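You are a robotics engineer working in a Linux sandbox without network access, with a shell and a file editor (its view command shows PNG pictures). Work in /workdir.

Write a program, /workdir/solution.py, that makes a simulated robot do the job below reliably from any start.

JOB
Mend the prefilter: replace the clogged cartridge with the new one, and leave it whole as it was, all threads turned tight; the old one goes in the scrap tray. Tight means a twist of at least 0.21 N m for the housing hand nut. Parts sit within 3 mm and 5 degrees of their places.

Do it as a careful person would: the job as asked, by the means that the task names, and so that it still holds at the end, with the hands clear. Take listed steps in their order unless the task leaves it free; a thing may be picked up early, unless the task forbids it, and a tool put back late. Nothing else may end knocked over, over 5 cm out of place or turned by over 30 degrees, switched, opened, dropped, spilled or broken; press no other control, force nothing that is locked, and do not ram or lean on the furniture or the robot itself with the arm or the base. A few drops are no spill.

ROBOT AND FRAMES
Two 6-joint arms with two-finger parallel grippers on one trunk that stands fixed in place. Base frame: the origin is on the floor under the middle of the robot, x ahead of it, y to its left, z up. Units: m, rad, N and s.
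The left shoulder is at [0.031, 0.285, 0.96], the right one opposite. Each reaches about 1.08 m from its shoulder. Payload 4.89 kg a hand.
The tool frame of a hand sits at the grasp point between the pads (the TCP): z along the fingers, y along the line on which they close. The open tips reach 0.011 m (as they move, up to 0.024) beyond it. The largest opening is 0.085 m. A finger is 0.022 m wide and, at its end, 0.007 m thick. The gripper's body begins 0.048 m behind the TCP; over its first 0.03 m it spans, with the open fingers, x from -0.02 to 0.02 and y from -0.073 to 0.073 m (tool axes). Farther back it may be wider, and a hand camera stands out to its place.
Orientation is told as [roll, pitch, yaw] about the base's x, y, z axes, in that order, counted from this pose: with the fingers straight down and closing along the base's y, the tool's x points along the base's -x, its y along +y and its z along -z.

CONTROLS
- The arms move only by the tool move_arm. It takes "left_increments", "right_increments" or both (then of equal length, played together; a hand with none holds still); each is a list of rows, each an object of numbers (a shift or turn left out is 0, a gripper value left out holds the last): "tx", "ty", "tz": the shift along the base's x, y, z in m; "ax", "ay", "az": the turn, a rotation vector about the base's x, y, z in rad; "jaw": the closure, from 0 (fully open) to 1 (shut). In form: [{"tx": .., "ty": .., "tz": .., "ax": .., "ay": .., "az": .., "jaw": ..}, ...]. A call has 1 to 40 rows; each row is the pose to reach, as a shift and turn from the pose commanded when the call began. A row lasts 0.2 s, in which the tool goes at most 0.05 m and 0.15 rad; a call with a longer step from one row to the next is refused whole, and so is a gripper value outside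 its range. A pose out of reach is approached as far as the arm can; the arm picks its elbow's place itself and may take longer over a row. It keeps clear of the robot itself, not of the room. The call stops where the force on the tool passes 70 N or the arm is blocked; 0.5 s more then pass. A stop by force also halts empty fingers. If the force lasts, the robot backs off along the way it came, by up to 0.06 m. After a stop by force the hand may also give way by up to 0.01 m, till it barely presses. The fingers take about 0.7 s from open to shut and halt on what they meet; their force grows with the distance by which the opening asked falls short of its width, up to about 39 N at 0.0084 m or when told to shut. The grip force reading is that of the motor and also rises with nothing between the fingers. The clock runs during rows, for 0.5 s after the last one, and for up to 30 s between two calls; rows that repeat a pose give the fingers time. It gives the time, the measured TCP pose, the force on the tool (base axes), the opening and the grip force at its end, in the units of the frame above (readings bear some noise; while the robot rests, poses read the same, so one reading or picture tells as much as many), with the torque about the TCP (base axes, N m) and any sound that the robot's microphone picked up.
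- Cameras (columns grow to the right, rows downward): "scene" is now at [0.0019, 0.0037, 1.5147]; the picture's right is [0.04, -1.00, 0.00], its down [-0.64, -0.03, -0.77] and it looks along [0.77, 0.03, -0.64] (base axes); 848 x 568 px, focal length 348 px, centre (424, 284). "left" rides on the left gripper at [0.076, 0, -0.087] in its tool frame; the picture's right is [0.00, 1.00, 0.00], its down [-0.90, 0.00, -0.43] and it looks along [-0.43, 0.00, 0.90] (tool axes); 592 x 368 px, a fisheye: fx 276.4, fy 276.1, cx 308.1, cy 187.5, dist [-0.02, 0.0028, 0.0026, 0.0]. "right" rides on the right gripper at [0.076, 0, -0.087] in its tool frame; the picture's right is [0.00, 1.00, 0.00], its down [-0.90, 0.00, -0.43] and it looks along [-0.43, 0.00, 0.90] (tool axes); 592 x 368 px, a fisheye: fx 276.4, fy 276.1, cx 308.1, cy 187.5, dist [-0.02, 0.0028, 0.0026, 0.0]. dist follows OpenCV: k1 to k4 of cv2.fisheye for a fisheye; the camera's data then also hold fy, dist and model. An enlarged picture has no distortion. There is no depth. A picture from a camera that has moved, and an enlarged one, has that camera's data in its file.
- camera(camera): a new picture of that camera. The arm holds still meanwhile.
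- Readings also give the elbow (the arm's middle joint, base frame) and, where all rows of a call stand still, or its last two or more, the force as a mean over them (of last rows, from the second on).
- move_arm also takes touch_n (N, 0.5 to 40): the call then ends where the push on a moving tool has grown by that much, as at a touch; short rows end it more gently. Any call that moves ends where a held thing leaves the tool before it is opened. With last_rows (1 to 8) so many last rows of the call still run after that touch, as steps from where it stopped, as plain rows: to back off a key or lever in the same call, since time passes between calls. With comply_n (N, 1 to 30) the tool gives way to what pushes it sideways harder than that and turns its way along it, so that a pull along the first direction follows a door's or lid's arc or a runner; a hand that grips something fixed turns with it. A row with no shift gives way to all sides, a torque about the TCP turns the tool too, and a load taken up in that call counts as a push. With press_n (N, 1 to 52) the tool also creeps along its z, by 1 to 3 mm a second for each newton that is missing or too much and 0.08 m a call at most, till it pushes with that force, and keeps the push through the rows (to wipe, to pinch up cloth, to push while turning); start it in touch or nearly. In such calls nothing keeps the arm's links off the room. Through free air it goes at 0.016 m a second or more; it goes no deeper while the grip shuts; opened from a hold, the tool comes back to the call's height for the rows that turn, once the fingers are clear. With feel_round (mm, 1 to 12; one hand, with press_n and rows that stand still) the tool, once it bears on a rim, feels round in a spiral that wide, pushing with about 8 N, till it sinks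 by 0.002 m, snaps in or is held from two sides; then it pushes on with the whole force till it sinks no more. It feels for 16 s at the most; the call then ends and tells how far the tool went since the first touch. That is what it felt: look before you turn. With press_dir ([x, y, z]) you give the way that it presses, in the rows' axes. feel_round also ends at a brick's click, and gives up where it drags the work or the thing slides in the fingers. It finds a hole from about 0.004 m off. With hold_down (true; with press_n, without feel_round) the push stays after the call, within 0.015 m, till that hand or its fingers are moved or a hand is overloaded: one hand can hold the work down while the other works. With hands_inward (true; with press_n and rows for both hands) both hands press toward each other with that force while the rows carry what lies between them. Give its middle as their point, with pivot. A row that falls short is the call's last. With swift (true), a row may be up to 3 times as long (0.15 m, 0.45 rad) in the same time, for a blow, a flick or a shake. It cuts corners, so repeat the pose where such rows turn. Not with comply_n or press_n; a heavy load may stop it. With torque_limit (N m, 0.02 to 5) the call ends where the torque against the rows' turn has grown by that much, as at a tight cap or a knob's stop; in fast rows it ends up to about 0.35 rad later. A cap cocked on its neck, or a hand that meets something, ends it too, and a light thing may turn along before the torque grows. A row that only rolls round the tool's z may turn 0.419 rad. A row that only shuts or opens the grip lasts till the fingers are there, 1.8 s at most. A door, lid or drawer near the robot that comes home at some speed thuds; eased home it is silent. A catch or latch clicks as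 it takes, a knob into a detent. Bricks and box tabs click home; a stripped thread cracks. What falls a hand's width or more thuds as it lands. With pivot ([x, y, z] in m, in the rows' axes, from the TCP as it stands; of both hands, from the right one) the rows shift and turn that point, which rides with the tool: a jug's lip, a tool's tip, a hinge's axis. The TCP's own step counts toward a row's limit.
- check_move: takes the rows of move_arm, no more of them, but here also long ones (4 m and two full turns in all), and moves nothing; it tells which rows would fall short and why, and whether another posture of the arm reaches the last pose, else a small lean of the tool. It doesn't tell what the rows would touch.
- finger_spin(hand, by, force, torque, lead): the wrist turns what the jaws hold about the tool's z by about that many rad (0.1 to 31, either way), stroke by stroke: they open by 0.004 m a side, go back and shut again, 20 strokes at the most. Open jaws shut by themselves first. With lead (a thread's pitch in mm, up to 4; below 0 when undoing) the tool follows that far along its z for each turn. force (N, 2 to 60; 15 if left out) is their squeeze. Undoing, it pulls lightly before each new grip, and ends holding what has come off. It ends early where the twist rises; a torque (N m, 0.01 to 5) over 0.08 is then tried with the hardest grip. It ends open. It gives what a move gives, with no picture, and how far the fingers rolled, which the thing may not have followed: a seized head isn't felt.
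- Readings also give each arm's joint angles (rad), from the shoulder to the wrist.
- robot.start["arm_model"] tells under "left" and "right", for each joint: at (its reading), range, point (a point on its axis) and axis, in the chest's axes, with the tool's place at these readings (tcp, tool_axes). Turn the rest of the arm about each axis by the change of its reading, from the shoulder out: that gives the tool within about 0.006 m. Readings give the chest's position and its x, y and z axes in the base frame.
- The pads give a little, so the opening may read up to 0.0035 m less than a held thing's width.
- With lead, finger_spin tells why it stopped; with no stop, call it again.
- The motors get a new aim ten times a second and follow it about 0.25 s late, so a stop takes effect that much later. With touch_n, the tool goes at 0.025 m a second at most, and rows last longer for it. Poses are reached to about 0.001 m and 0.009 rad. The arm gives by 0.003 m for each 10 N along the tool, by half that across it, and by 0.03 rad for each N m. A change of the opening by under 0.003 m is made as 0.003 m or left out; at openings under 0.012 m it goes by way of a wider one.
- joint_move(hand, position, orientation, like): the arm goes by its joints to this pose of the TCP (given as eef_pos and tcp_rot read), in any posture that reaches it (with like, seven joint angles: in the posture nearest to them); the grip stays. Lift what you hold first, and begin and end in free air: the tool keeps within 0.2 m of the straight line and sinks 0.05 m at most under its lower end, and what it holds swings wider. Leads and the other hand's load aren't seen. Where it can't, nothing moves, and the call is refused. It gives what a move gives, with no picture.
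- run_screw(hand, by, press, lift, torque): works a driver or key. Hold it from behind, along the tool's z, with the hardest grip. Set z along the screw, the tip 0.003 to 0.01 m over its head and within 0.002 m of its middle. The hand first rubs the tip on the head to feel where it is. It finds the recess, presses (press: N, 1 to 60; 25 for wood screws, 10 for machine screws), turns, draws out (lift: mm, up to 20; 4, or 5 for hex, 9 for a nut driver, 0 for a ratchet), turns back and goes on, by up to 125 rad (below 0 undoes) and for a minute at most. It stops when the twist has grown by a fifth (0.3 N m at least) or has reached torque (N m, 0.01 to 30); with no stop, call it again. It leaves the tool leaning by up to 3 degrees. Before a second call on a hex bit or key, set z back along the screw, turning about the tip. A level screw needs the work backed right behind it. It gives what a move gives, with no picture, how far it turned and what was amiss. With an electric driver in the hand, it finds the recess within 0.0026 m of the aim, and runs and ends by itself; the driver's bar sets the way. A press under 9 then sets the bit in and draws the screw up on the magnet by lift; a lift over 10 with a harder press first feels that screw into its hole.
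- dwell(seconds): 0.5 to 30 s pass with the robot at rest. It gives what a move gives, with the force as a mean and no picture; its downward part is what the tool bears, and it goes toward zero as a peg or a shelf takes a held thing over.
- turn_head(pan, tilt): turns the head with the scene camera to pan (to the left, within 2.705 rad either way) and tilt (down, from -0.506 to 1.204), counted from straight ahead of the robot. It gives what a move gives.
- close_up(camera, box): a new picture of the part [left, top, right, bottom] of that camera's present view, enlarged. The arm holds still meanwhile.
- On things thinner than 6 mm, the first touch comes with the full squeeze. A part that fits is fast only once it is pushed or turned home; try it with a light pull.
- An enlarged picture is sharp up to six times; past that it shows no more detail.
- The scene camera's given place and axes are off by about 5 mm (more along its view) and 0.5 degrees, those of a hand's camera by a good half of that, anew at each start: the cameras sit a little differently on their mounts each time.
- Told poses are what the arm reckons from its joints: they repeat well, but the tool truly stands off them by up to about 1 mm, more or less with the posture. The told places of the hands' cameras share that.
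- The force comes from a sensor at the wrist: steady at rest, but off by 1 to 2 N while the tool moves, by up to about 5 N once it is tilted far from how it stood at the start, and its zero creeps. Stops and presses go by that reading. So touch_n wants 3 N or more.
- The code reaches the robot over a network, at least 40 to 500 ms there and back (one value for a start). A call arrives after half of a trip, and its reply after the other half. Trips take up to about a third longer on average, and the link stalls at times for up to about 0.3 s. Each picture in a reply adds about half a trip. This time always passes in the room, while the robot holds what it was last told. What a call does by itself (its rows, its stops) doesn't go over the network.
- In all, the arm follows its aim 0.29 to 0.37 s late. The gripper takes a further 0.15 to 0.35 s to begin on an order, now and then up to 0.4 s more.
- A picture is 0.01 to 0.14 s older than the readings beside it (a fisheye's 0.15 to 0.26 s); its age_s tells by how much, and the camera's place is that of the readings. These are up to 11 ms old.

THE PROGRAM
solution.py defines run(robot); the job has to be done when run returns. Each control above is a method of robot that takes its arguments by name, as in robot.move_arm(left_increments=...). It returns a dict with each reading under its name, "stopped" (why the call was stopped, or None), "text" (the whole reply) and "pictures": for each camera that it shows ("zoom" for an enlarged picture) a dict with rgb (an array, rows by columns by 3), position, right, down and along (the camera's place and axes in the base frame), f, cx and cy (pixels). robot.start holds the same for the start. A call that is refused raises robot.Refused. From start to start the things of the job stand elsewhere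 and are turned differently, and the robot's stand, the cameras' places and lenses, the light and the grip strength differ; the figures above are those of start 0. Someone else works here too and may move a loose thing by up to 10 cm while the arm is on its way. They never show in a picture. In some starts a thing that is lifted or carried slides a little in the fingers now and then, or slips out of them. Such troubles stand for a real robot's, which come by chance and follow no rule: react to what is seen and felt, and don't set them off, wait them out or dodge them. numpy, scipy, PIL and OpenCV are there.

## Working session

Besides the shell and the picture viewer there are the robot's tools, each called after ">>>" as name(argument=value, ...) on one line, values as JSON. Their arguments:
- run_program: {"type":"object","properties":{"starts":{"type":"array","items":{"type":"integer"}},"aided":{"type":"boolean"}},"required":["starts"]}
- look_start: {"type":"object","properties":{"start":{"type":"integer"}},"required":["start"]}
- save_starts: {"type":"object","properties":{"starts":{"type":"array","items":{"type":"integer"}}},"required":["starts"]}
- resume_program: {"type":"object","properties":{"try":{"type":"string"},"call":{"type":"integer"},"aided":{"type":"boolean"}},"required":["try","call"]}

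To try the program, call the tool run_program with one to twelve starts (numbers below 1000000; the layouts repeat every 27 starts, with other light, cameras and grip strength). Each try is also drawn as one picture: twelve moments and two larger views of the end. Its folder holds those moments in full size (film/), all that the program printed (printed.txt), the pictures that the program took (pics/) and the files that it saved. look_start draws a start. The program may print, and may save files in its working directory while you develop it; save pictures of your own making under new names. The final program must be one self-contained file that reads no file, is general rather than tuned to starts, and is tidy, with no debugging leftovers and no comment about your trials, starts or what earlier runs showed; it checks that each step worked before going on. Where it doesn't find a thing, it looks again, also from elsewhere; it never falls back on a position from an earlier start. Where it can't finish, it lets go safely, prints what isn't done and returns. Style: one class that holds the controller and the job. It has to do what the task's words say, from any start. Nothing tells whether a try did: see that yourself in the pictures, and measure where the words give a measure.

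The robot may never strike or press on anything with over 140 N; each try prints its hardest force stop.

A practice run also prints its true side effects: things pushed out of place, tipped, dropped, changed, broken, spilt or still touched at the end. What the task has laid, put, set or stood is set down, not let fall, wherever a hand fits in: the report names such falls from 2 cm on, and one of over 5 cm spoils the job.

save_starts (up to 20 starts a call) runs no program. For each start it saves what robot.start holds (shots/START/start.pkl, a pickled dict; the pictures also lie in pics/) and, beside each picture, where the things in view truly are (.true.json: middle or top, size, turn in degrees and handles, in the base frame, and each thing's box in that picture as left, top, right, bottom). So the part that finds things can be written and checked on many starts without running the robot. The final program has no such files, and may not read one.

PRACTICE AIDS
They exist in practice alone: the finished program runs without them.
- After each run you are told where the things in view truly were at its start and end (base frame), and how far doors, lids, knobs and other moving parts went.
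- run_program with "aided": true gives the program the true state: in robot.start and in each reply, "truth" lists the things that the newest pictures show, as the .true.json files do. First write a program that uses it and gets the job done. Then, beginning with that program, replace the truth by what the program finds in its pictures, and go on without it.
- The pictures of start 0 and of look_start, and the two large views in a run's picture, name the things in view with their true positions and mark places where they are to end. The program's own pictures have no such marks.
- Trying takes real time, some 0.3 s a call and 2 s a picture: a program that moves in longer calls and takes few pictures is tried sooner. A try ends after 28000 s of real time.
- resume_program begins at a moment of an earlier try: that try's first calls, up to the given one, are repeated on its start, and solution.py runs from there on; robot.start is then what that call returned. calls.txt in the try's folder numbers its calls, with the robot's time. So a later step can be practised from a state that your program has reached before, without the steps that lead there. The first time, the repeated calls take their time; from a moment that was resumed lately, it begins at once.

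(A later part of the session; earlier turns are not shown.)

View /workdir/v/s242.png

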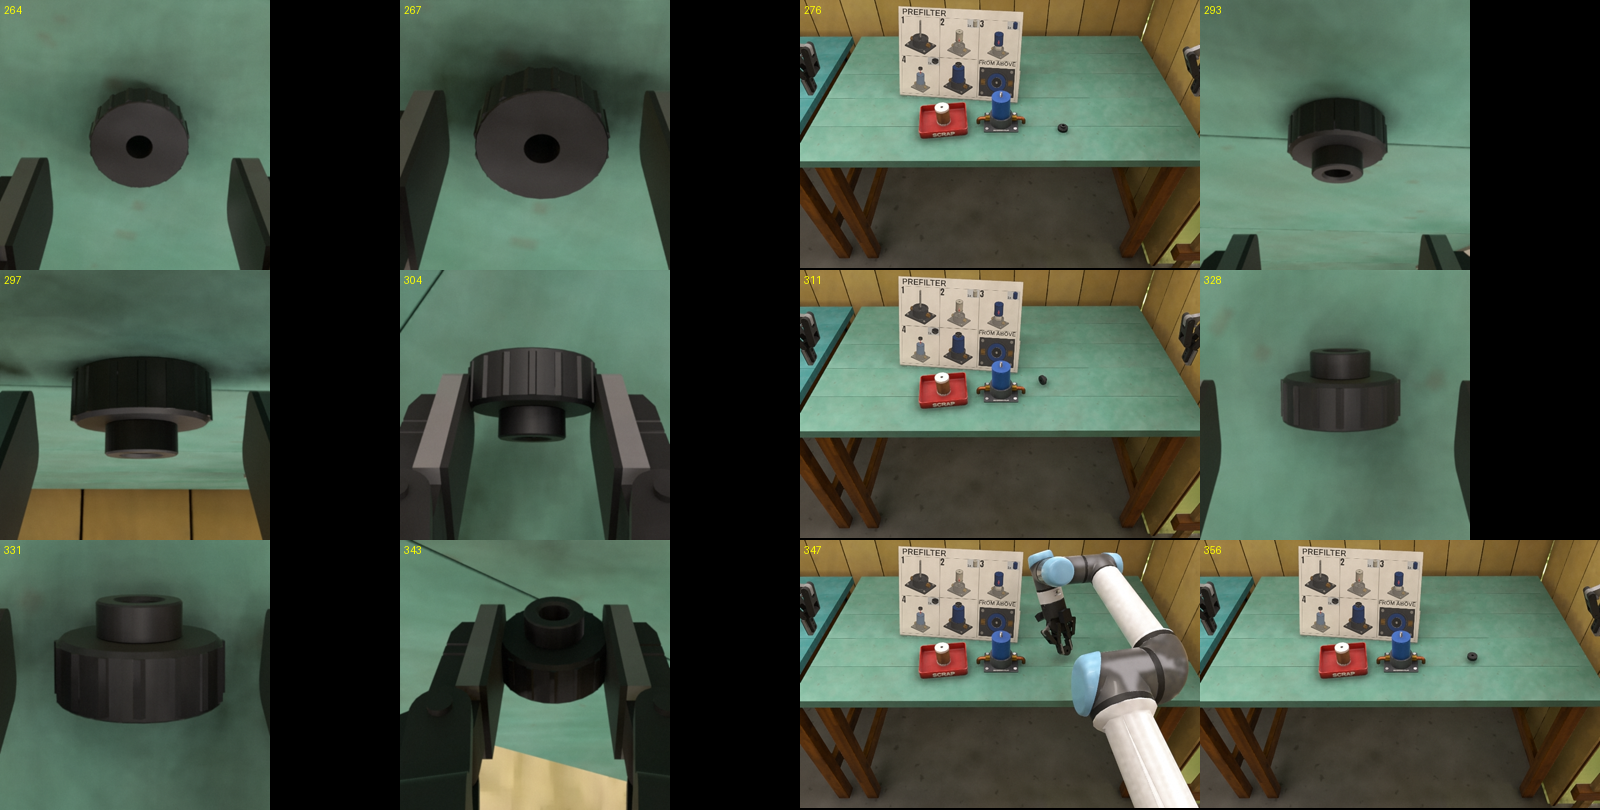

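>>> run_program(starts=[244,245,246,247,248,249,250,251,252,253,254,255], aided=false)

```text
start 244: the program ran to its end; ended at 644 s after 232 calls; force stops 0; side effects: none; picture: runs/059_start244/film.png
truly, at the start (base frame, m): new cartridge middle [0.739, 0.08, 0.772], turned -155.0 degrees; filter housing middle [0.8, -0.01, 0.813], turned -90.0 degrees; housing hand nut middle [0.8, -0.01, 0.861], turned -90.0 degrees; scrap tray inside top [0.806, 0.257, 0.744], turned 12.0 degrees; scrap tray middle [0.806, 0.257, 0.755], turned -78.0 degrees
truly, at the end (base frame, m): new cartridge middle [0.8, -0.01, 0.806], turned -167.0 degrees; filter housing middle [0.8, -0.01, 0.813], turned -89.0 degrees; housing hand nut middle [0.8, -0.01, 0.861], turned 103.0 degrees; clogged cartridge middle [0.808, 0.259, 0.776], turned -68.0 degrees; scrap tray inside top [0.806, 0.257, 0.744], turned 12.0 degrees
Done: find the filter
Done: check the second hand's camera
Done: undo the hand nut and put it aside
Done: put the housing aside
Done: put the clogged cartridge in the scrap tray
Done: fit the new cartridge
Done: put the housing back
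Done: screw the hand nut tight
Done: take the hands clear

start 245: the program ran to its end; ended at 617 s after 242 calls; force stops 0; side effects: none; picture: runs/059_start245/film.png
truly, at the start (base frame, m): new cartridge middle [0.928, -0.109, 0.772], turned -105.0 degrees; filter housing middle [0.85, 0.09, 0.813], turned -90.0 degrees; housing hand nut middle [0.85, 0.09, 0.861], turned -90.0 degrees; scrap tray inside top [0.933, 0.272, 0.744], turned -4.0 degrees
truly, at the end (base frame, m): new cartridge middle [0.85, 0.09, 0.806], turned -93.0 degrees; filter housing middle [0.85, 0.09, 0.813], turned -96.0 degrees; housing hand nut middle [0.85, 0.09, 0.861], turned 127.0 degrees; clogged cartridge middle [0.938, 0.275, 0.776], turned -77.0 degrees; scrap tray inside top [0.933, 0.272, 0.744], turned -4.0 degrees
Done: find the filter
Done: check the second hand's camera
Done: undo the hand nut and put it aside
Done: put the housing aside
Done: put the clogged cartridge in the scrap tray
Done: fit the new cartridge
Could not yet put the housing back: the left camera does not find the housing where it should be
Done: put the housing back
Done: screw the hand nut tight
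Done: take the hands clear

start 246: the program ran to its end; ended at 601 s after 238 calls; force stops 0; side effects: none; picture: runs/059_start246/film.png
truly, at the start (base frame, m): new cartridge middle [0.747, -0.111, 0.772], turned -158.0 degrees; filter housing middle [0.85, -0.06, 0.813], turned -90.0 degrees; housing hand nut middle [0.85, -0.06, 0.861], turned -90.0 degrees; scrap tray inside top [0.853, 0.174, 0.744], turned 21.0 degrees
truly, at the end (base frame, m): new cartridge middle [0.85, -0.06, 0.806], turned -157.0 degrees; filter housing middle [0.85, -0.061, 0.813], turned -89.0 degrees; housing hand nut middle [0.85, -0.06, 0.861], turned 106.0 degrees; clogged cartridge middle [0.86, 0.174, 0.776], turned -75.0 degrees; scrap tray inside top [0.853, 0.174, 0.744], turned 21.0 degrees
Done: find the filter
Done: check the second hand's camera
Done: undo the hand nut and put it aside
Done: put the housing aside
Done: put the clogged cartridge in the scrap tray
Done: fit the new cartridge
Done: put the housing back
Done: screw the hand nut tight
Done: take the hands clear

start 247: the program ran to its end; ended at 567 s after 233 calls; force stops 0; side effects: none; picture: runs/059_start247/film.png
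truly, at the start (base frame, m): new cartridge middle [0.853, -0.268, 0.772], turned 123.0 degrees; filter housing middle [0.75, -0.06, 0.813], turned -90.0 degrees; housing hand nut middle [0.75, -0.06, 0.861], turned -90.0 degrees; scrap tray inside top [0.733, 0.195, 0.744], turned 37.0 degrees
truly, at the end (base frame, m): new cartridge middle [0.75, -0.06, 0.806], turned 136.0 degrees; filter housing middle [0.751, -0.06, 0.813], turned -86.0 degrees; housing hand nut middle [0.75, -0.06, 0.861], turned 82.0 degrees; clogged cartridge middle [0.737, 0.194, 0.776], turned -73.0 degrees; scrap tray inside top [0.733, 0.195, 0.744], turned 37.0 degrees
Done: find the filter
Done: check the second hand's camera
Done: undo the hand nut and put it aside
Done: put the housing aside
Done: put the clogged cartridge in the scrap tray
Done: fit the new cartridge
Done: put the housing back
Done: screw the hand nut tight
Done: take the hands clear

start 248: the program ran to its end; ended at 597 s after 235 calls; force stops 0; side effects: none; picture: runs/059_start248/film.png
truly, at the start (base frame, m): new cartridge middle [0.759, 0.202, 0.772], turned 114.0 degrees; filter housing middle [0.85, 0.09, 0.813], turned -90.0 degrees; housing hand nut middle [0.85, 0.09, 0.861], turned -90.0 degrees; scrap tray inside top [0.812, 0.357, 0.744], turned -29.0 degrees
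truly, at the end (base frame, m): new cartridge middle [0.85, 0.09, 0.806], turned 108.0 degrees; filter housing middle [0.851, 0.09, 0.813], turned -90.0 degrees; housing hand nut middle [0.85, 0.09, 0.861], turned 91.0 degrees; clogged cartridge middle [0.817, 0.359, 0.776], turned -72.0 degrees; scrap tray inside top [0.812, 0.357, 0.744], turned -29.0 degrees
Done: find the filter
Done: check the second hand's camera
Done: undo the hand nut and put it aside
Done: put the housing aside
Done: put the clogged cartridge in the scrap tray
Done: fit the new cartridge
Done: put the housing back
Done: screw the hand nut tight
Done: take the hands clear

start 249: the program ran to its end; ended at 629 s after 233 calls; force stops 0; side effects: none; picture: runs/059_start249/film.png
truly, at the start (base frame, m): new cartridge middle [0.635, -0.037, 0.772], turned 38.0 degrees; filter housing middle [0.75, -0.01, 0.813], turned -90.0 degrees; housing hand nut middle [0.75, -0.01, 0.861], turned -90.0 degrees; scrap tray inside top [0.748, 0.191, 0.744], turned -8.0 degrees; scrap tray middle [0.748, 0.191, 0.755], turned -98.0 degrees
truly, at the end (base frame, m): new cartridge middle [0.75, -0.01, 0.806], turned 38.0 degrees; filter housing middle [0.751, -0.01, 0.813], turned -90.0 degrees; housing hand nut middle [0.75, -0.01, 0.861], turned 111.0 degrees; clogged cartridge middle [0.751, 0.194, 0.776], turned -72.0 degrees; scrap tray inside top [0.748, 0.191, 0.744], turned -8.0 degrees
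Done: find the filter
Done: check the second hand's camera
Done: undo the hand nut and put it aside
Done: put the housing aside
Done: put the clogged cartridge in the scrap tray
Done: fit the new cartridge
Done: put the housing back
Done: screw the hand nut tight
Done: take the hands clear

start 250: the program ran to its end; ended at 564 s after 232 calls; force stops 0; side effects: none; picture: runs/059_start250/film.png
truly, at the start (base frame, m): new cartridge middle [0.768, -0.201, 0.772], turned -41.0 degrees; filter housing middle [0.75, -0.06, 0.813], turned -90.0 degrees; housing hand nut middle [0.75, -0.06, 0.861], turned -90.0 degrees; scrap tray inside top [0.743, 0.18, 0.744], turned -32.0 degrees; scrap tray middle [0.743, 0.18, 0.755], turned -122.0 degrees
truly, at the end (base frame, m): new cartridge middle [0.75, -0.06, 0.806], turned -29.0 degrees; filter housing middle [0.751, -0.06, 0.813], turned -89.0 degrees; housing hand nut middle [0.75, -0.06, 0.861], turned 80.0 degrees; clogged cartridge middle [0.746, 0.181, 0.776], turned -73.0 degrees; scrap tray inside top [0.743, 0.18, 0.744], turned -32.0 degrees
Done: find the filter
Done: check the second hand's camera
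Done: undo the hand nut and put it aside
Done: put the housing aside
Done: put the clogged cartridge in the scrap tray
Done: fit the new cartridge
Done: put the housing back
Done: screw the hand nut tight
Done: take the hands clear

start 251: the program ran to its end; ended at 592 s after 235 calls; force stops 0; side effects: none; picture: runs/059_start251/film.png
truly, at the start (base frame, m): new cartridge middle [0.716, -0.097, 0.772], turned 122.0 degrees; filter housing middle [0.8, 0.04, 0.813], turned -90.0 degrees; housing hand nut middle [0.8, 0.04, 0.861], turned -90.0 degrees; scrap tray inside top [0.831, 0.29, 0.744], turned 8.0 degrees; scrap tray middle [0.831, 0.29, 0.755], turned -82.0 degrees
truly, at the end (base frame, m): new cartridge middle [0.8, 0.04, 0.806], turned 134.0 degrees; filter housing middle [0.8, 0.041, 0.813], turned -91.0 degrees; housing hand nut middle [0.8, 0.04, 0.861], turned 111.0 degrees; clogged cartridge middle [0.832, 0.293, 0.776], turned -72.0 degrees; scrap tray inside top [0.831, 0.29, 0.744], turned 8.0 degrees
Done: find the filter
Done: check the second hand's camera
Done: undo the hand nut and put it aside
Done: put the housing aside
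Done: put the clogged cartridge in the scrap tray
Done: fit the new cartridge
Done: put the housing back
Done: screw the hand nut tight
Done: take the hands clear

start 252: the program ran to its end; ended at 585 s after 234 calls; force stops 0; side effects: none; picture: runs/059_start252/film.png
truly, at the start (base frame, m): new cartridge middle [0.808, -0.11, 0.772], turned 34.0 degrees; filter housing middle [0.85, 0.04, 0.813], turned -90.0 degrees; housing hand nut middle [0.85, 0.04, 0.861], turned -90.0 degrees; scrap tray inside top [0.816, 0.192, 0.744], turned 16.0 degrees
truly, at the end (base frame, m): new cartridge middle [0.85, 0.04, 0.806], turned 45.0 degrees; filter housing middle [0.85, 0.04, 0.813], turned -90.0 degrees; housing hand nut middle [0.85, 0.04, 0.861], turned 111.0 degrees; clogged cartridge middle [0.822, 0.191, 0.776], turned -78.0 degrees; scrap tray inside top [0.816, 0.192, 0.744], turned 16.0 degrees
Done: find the filter
Done: check the second hand's camera
Done: undo the hand nut and put it aside
Done: put the housing aside
Done: put the clogged cartridge in the scrap tray
Done: fit the new cartridge
Done: put the housing back
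Done: screw the hand nut tight
Done: take the hands clear

start 253: the program ran to its end; ended at 628 s after 245 calls; force stops 0; side effects: none; picture: runs/059_start253/film.png
truly, at the start (base frame, m): new cartridge middle [0.713, -0.21, 0.772], turned 43.0 degrees; filter housing middle [0.8, -0.11, 0.813], turned -90.0 degrees; housing hand nut middle [0.8, -0.11, 0.861], turned -90.0 degrees; scrap tray inside top [0.782, 0.143, 0.744], turned -5.0 degrees
truly, at the end (base frame, m): new cartridge middle [0.8, -0.11, 0.806], turned 49.0 degrees; filter housing middle [0.8, -0.11, 0.813], turned -91.0 degrees; housing hand nut middle [0.8, -0.11, 0.861], turned 54.0 degrees; clogged cartridge middle [0.787, 0.145, 0.776], turned -75.0 degrees; scrap tray inside top [0.782, 0.143, 0.744], turned -5.0 degrees
Done: find the filter
Done: check the second hand's camera
Done: undo the hand nut and put it aside
Done: put the housing aside
Done: put the clogged cartridge in the scrap tray
Done: fit the new cartridge
Could not yet put the housing back: the right camera does not find the housing where it should be
Done: put the housing back
Done: screw the hand nut tight
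Done: take the hands clear

start 254: the program ran to its end; ended at 745 s after 300 calls; force stops 0; side effects: none; picture: runs/059_start254/film.png
truly, at the start (base frame, m): new cartridge middle [0.725, -0.097, 0.772], turned 163.0 degrees; filter housing middle [0.8, 0.04, 0.813], turned -90.0 degrees; housing hand nut middle [0.8, 0.04, 0.861], turned -90.0 degrees; scrap tray inside top [0.76, 0.211, 0.744], turned 21.0 degrees; scrap tray middle [0.76, 0.211, 0.755], turned -69.0 degrees
truly, at the end (base frame, m): new cartridge middle [0.8, 0.04, 0.806], turned 175.0 degrees; filter housing middle [0.801, 0.04, 0.813], turned -99.0 degrees; housing hand nut middle [0.8, 0.04, 0.861], turned 106.0 degrees; clogged cartridge middle [0.765, 0.211, 0.776], turned -78.0 degrees; scrap tray inside top [0.76, 0.211, 0.744], turned 21.0 degrees
Done: find the filter
Done: check the second hand's camera
Done: undo the hand nut and put it aside
Could not yet put the housing aside: the housing has slipped out of the fingers
Could not yet put the housing aside: the housing has slipped out of the fingers
Done: put the housing aside
Done: put the clogged cartridge in the scrap tray
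Done: fit the new cartridge
Could not yet put the housing back: the left camera does not find the housing where it should be
Done: put the housing back
Done: screw the hand nut tight
Done: take the hands clear

start 255: the program ran to its end; ended at 666 s after 265 calls; force stops 0; side effects: none; picture: runs/059_start255/film.png
truly, at the start (base frame, m): new cartridge middle [0.835, -0.255, 0.772], turned -156.0 degrees; filter housing middle [0.8, -0.06, 0.813], turned -90.0 degrees; housing hand nut middle [0.8, -0.06, 0.861], turned -90.0 degrees; scrap tray inside top [0.811, 0.125, 0.744], turned 19.0 degrees
truly, at the end (base frame, m): new cartridge middle [0.8, -0.06, 0.806], turned -126.0 degrees; filter housing middle [0.801, -0.06, 0.813], turned -86.0 degrees; housing hand nut middle [0.8, -0.06, 0.861], turned 145.0 degrees; clogged cartridge middle [0.816, 0.125, 0.776], turned -84.0 degrees; scrap tray inside top [0.811, 0.125, 0.744], turned 19.0 degrees
Done: find the filter
Done: check the second hand's camera
Done: undo the hand nut and put it aside
Could not yet put the housing aside: the housing has slipped out of the fingers
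Done: put the housing aside
Done: put the clogged cartridge in the scrap tray
Done: fit the new cartridge
Done: put the housing back
Done: screw the hand nut tight
Done: take the hands clear
```

```bash
cd /workdir && cmp solution.py runs/059_start255/solution.py && cmp solution.py runs/056_start208/solution.py && echo "same file as tried"; grep -nE "open\(|truth|pickle|imwrite|\.save|sleep" solution.py; grep -c "^class " solution.py; for d in runs/059_start*; do echo -n "$(grep -c finger_spin $d/calls.txt) "; done; echo; cat runs/05[6-9]_start*/printed.txt | grep -v ^Done | sed 's/.*: //' | sort | uniq -c; echo "tries with slips: $(grep -l slipped runs/05[6-9]_start*/printed.txt | wc -l)"; echo "tight: $(grep -l 'Done: screw the hand nut tight' runs/05[6-9]_start*/printed.txt | wc -l)"
```

```text
same file as tried
1
2 2 2 2 2 2 2 2 2 2 2 2 
      6 the hand nut has slipped out of the fingers
      6 the housing has slipped out of the fingers
      1 the left camera does not find the hand nut where it should be
      2 the left camera does not find the housing where it should be
      1 the new cartridge has slipped out of the fingers
      1 the right arm falls 10 mm short
      6 the right camera does not find the housing where it should be
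      5 the right camera does not find the new cartridge where it should be
tries with slips: 7
tight: 48
```

View /workdir/runs/059_start254/film.png

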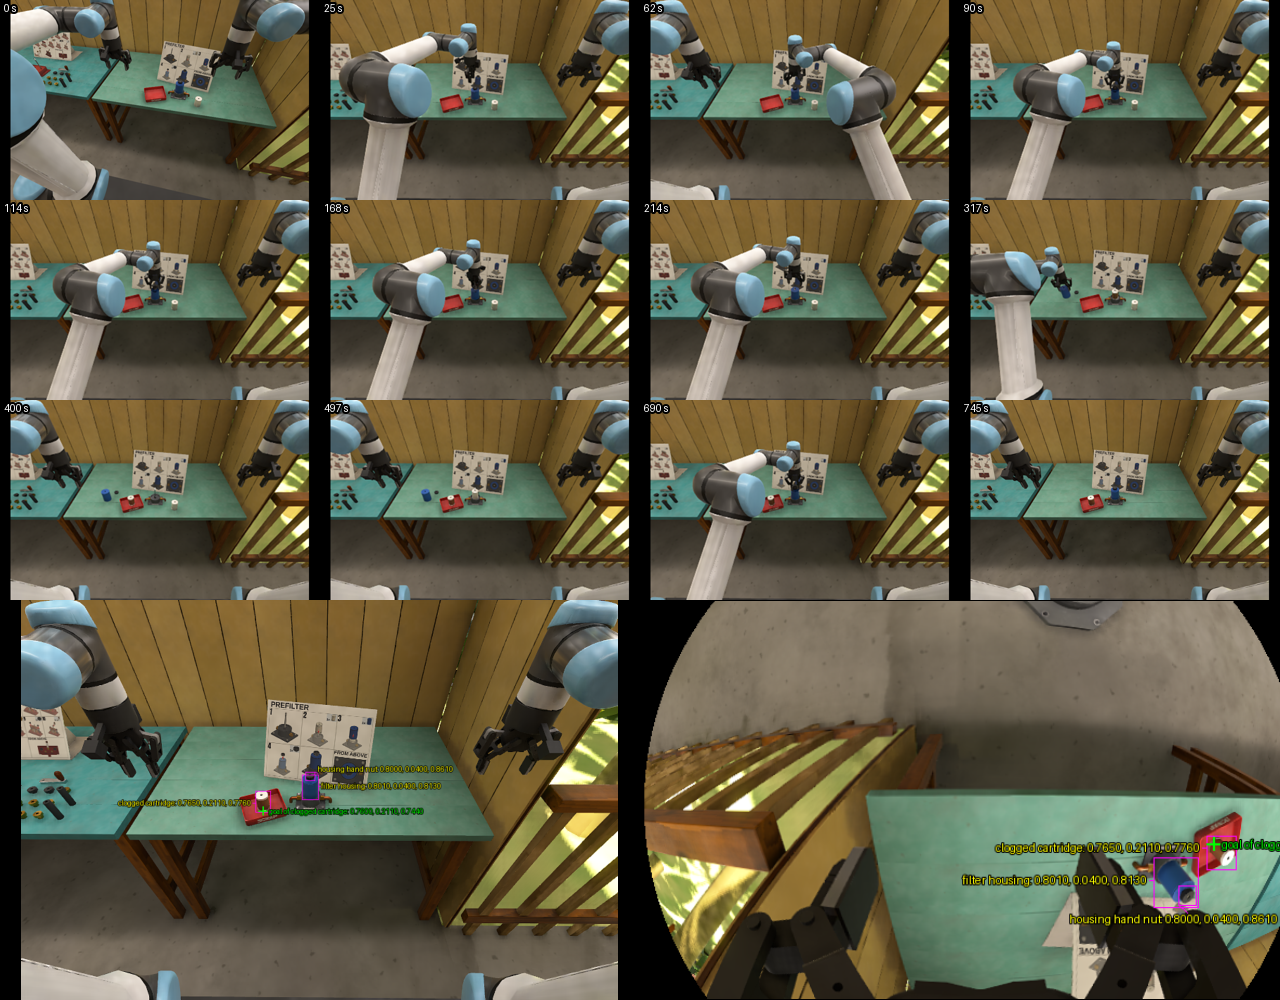

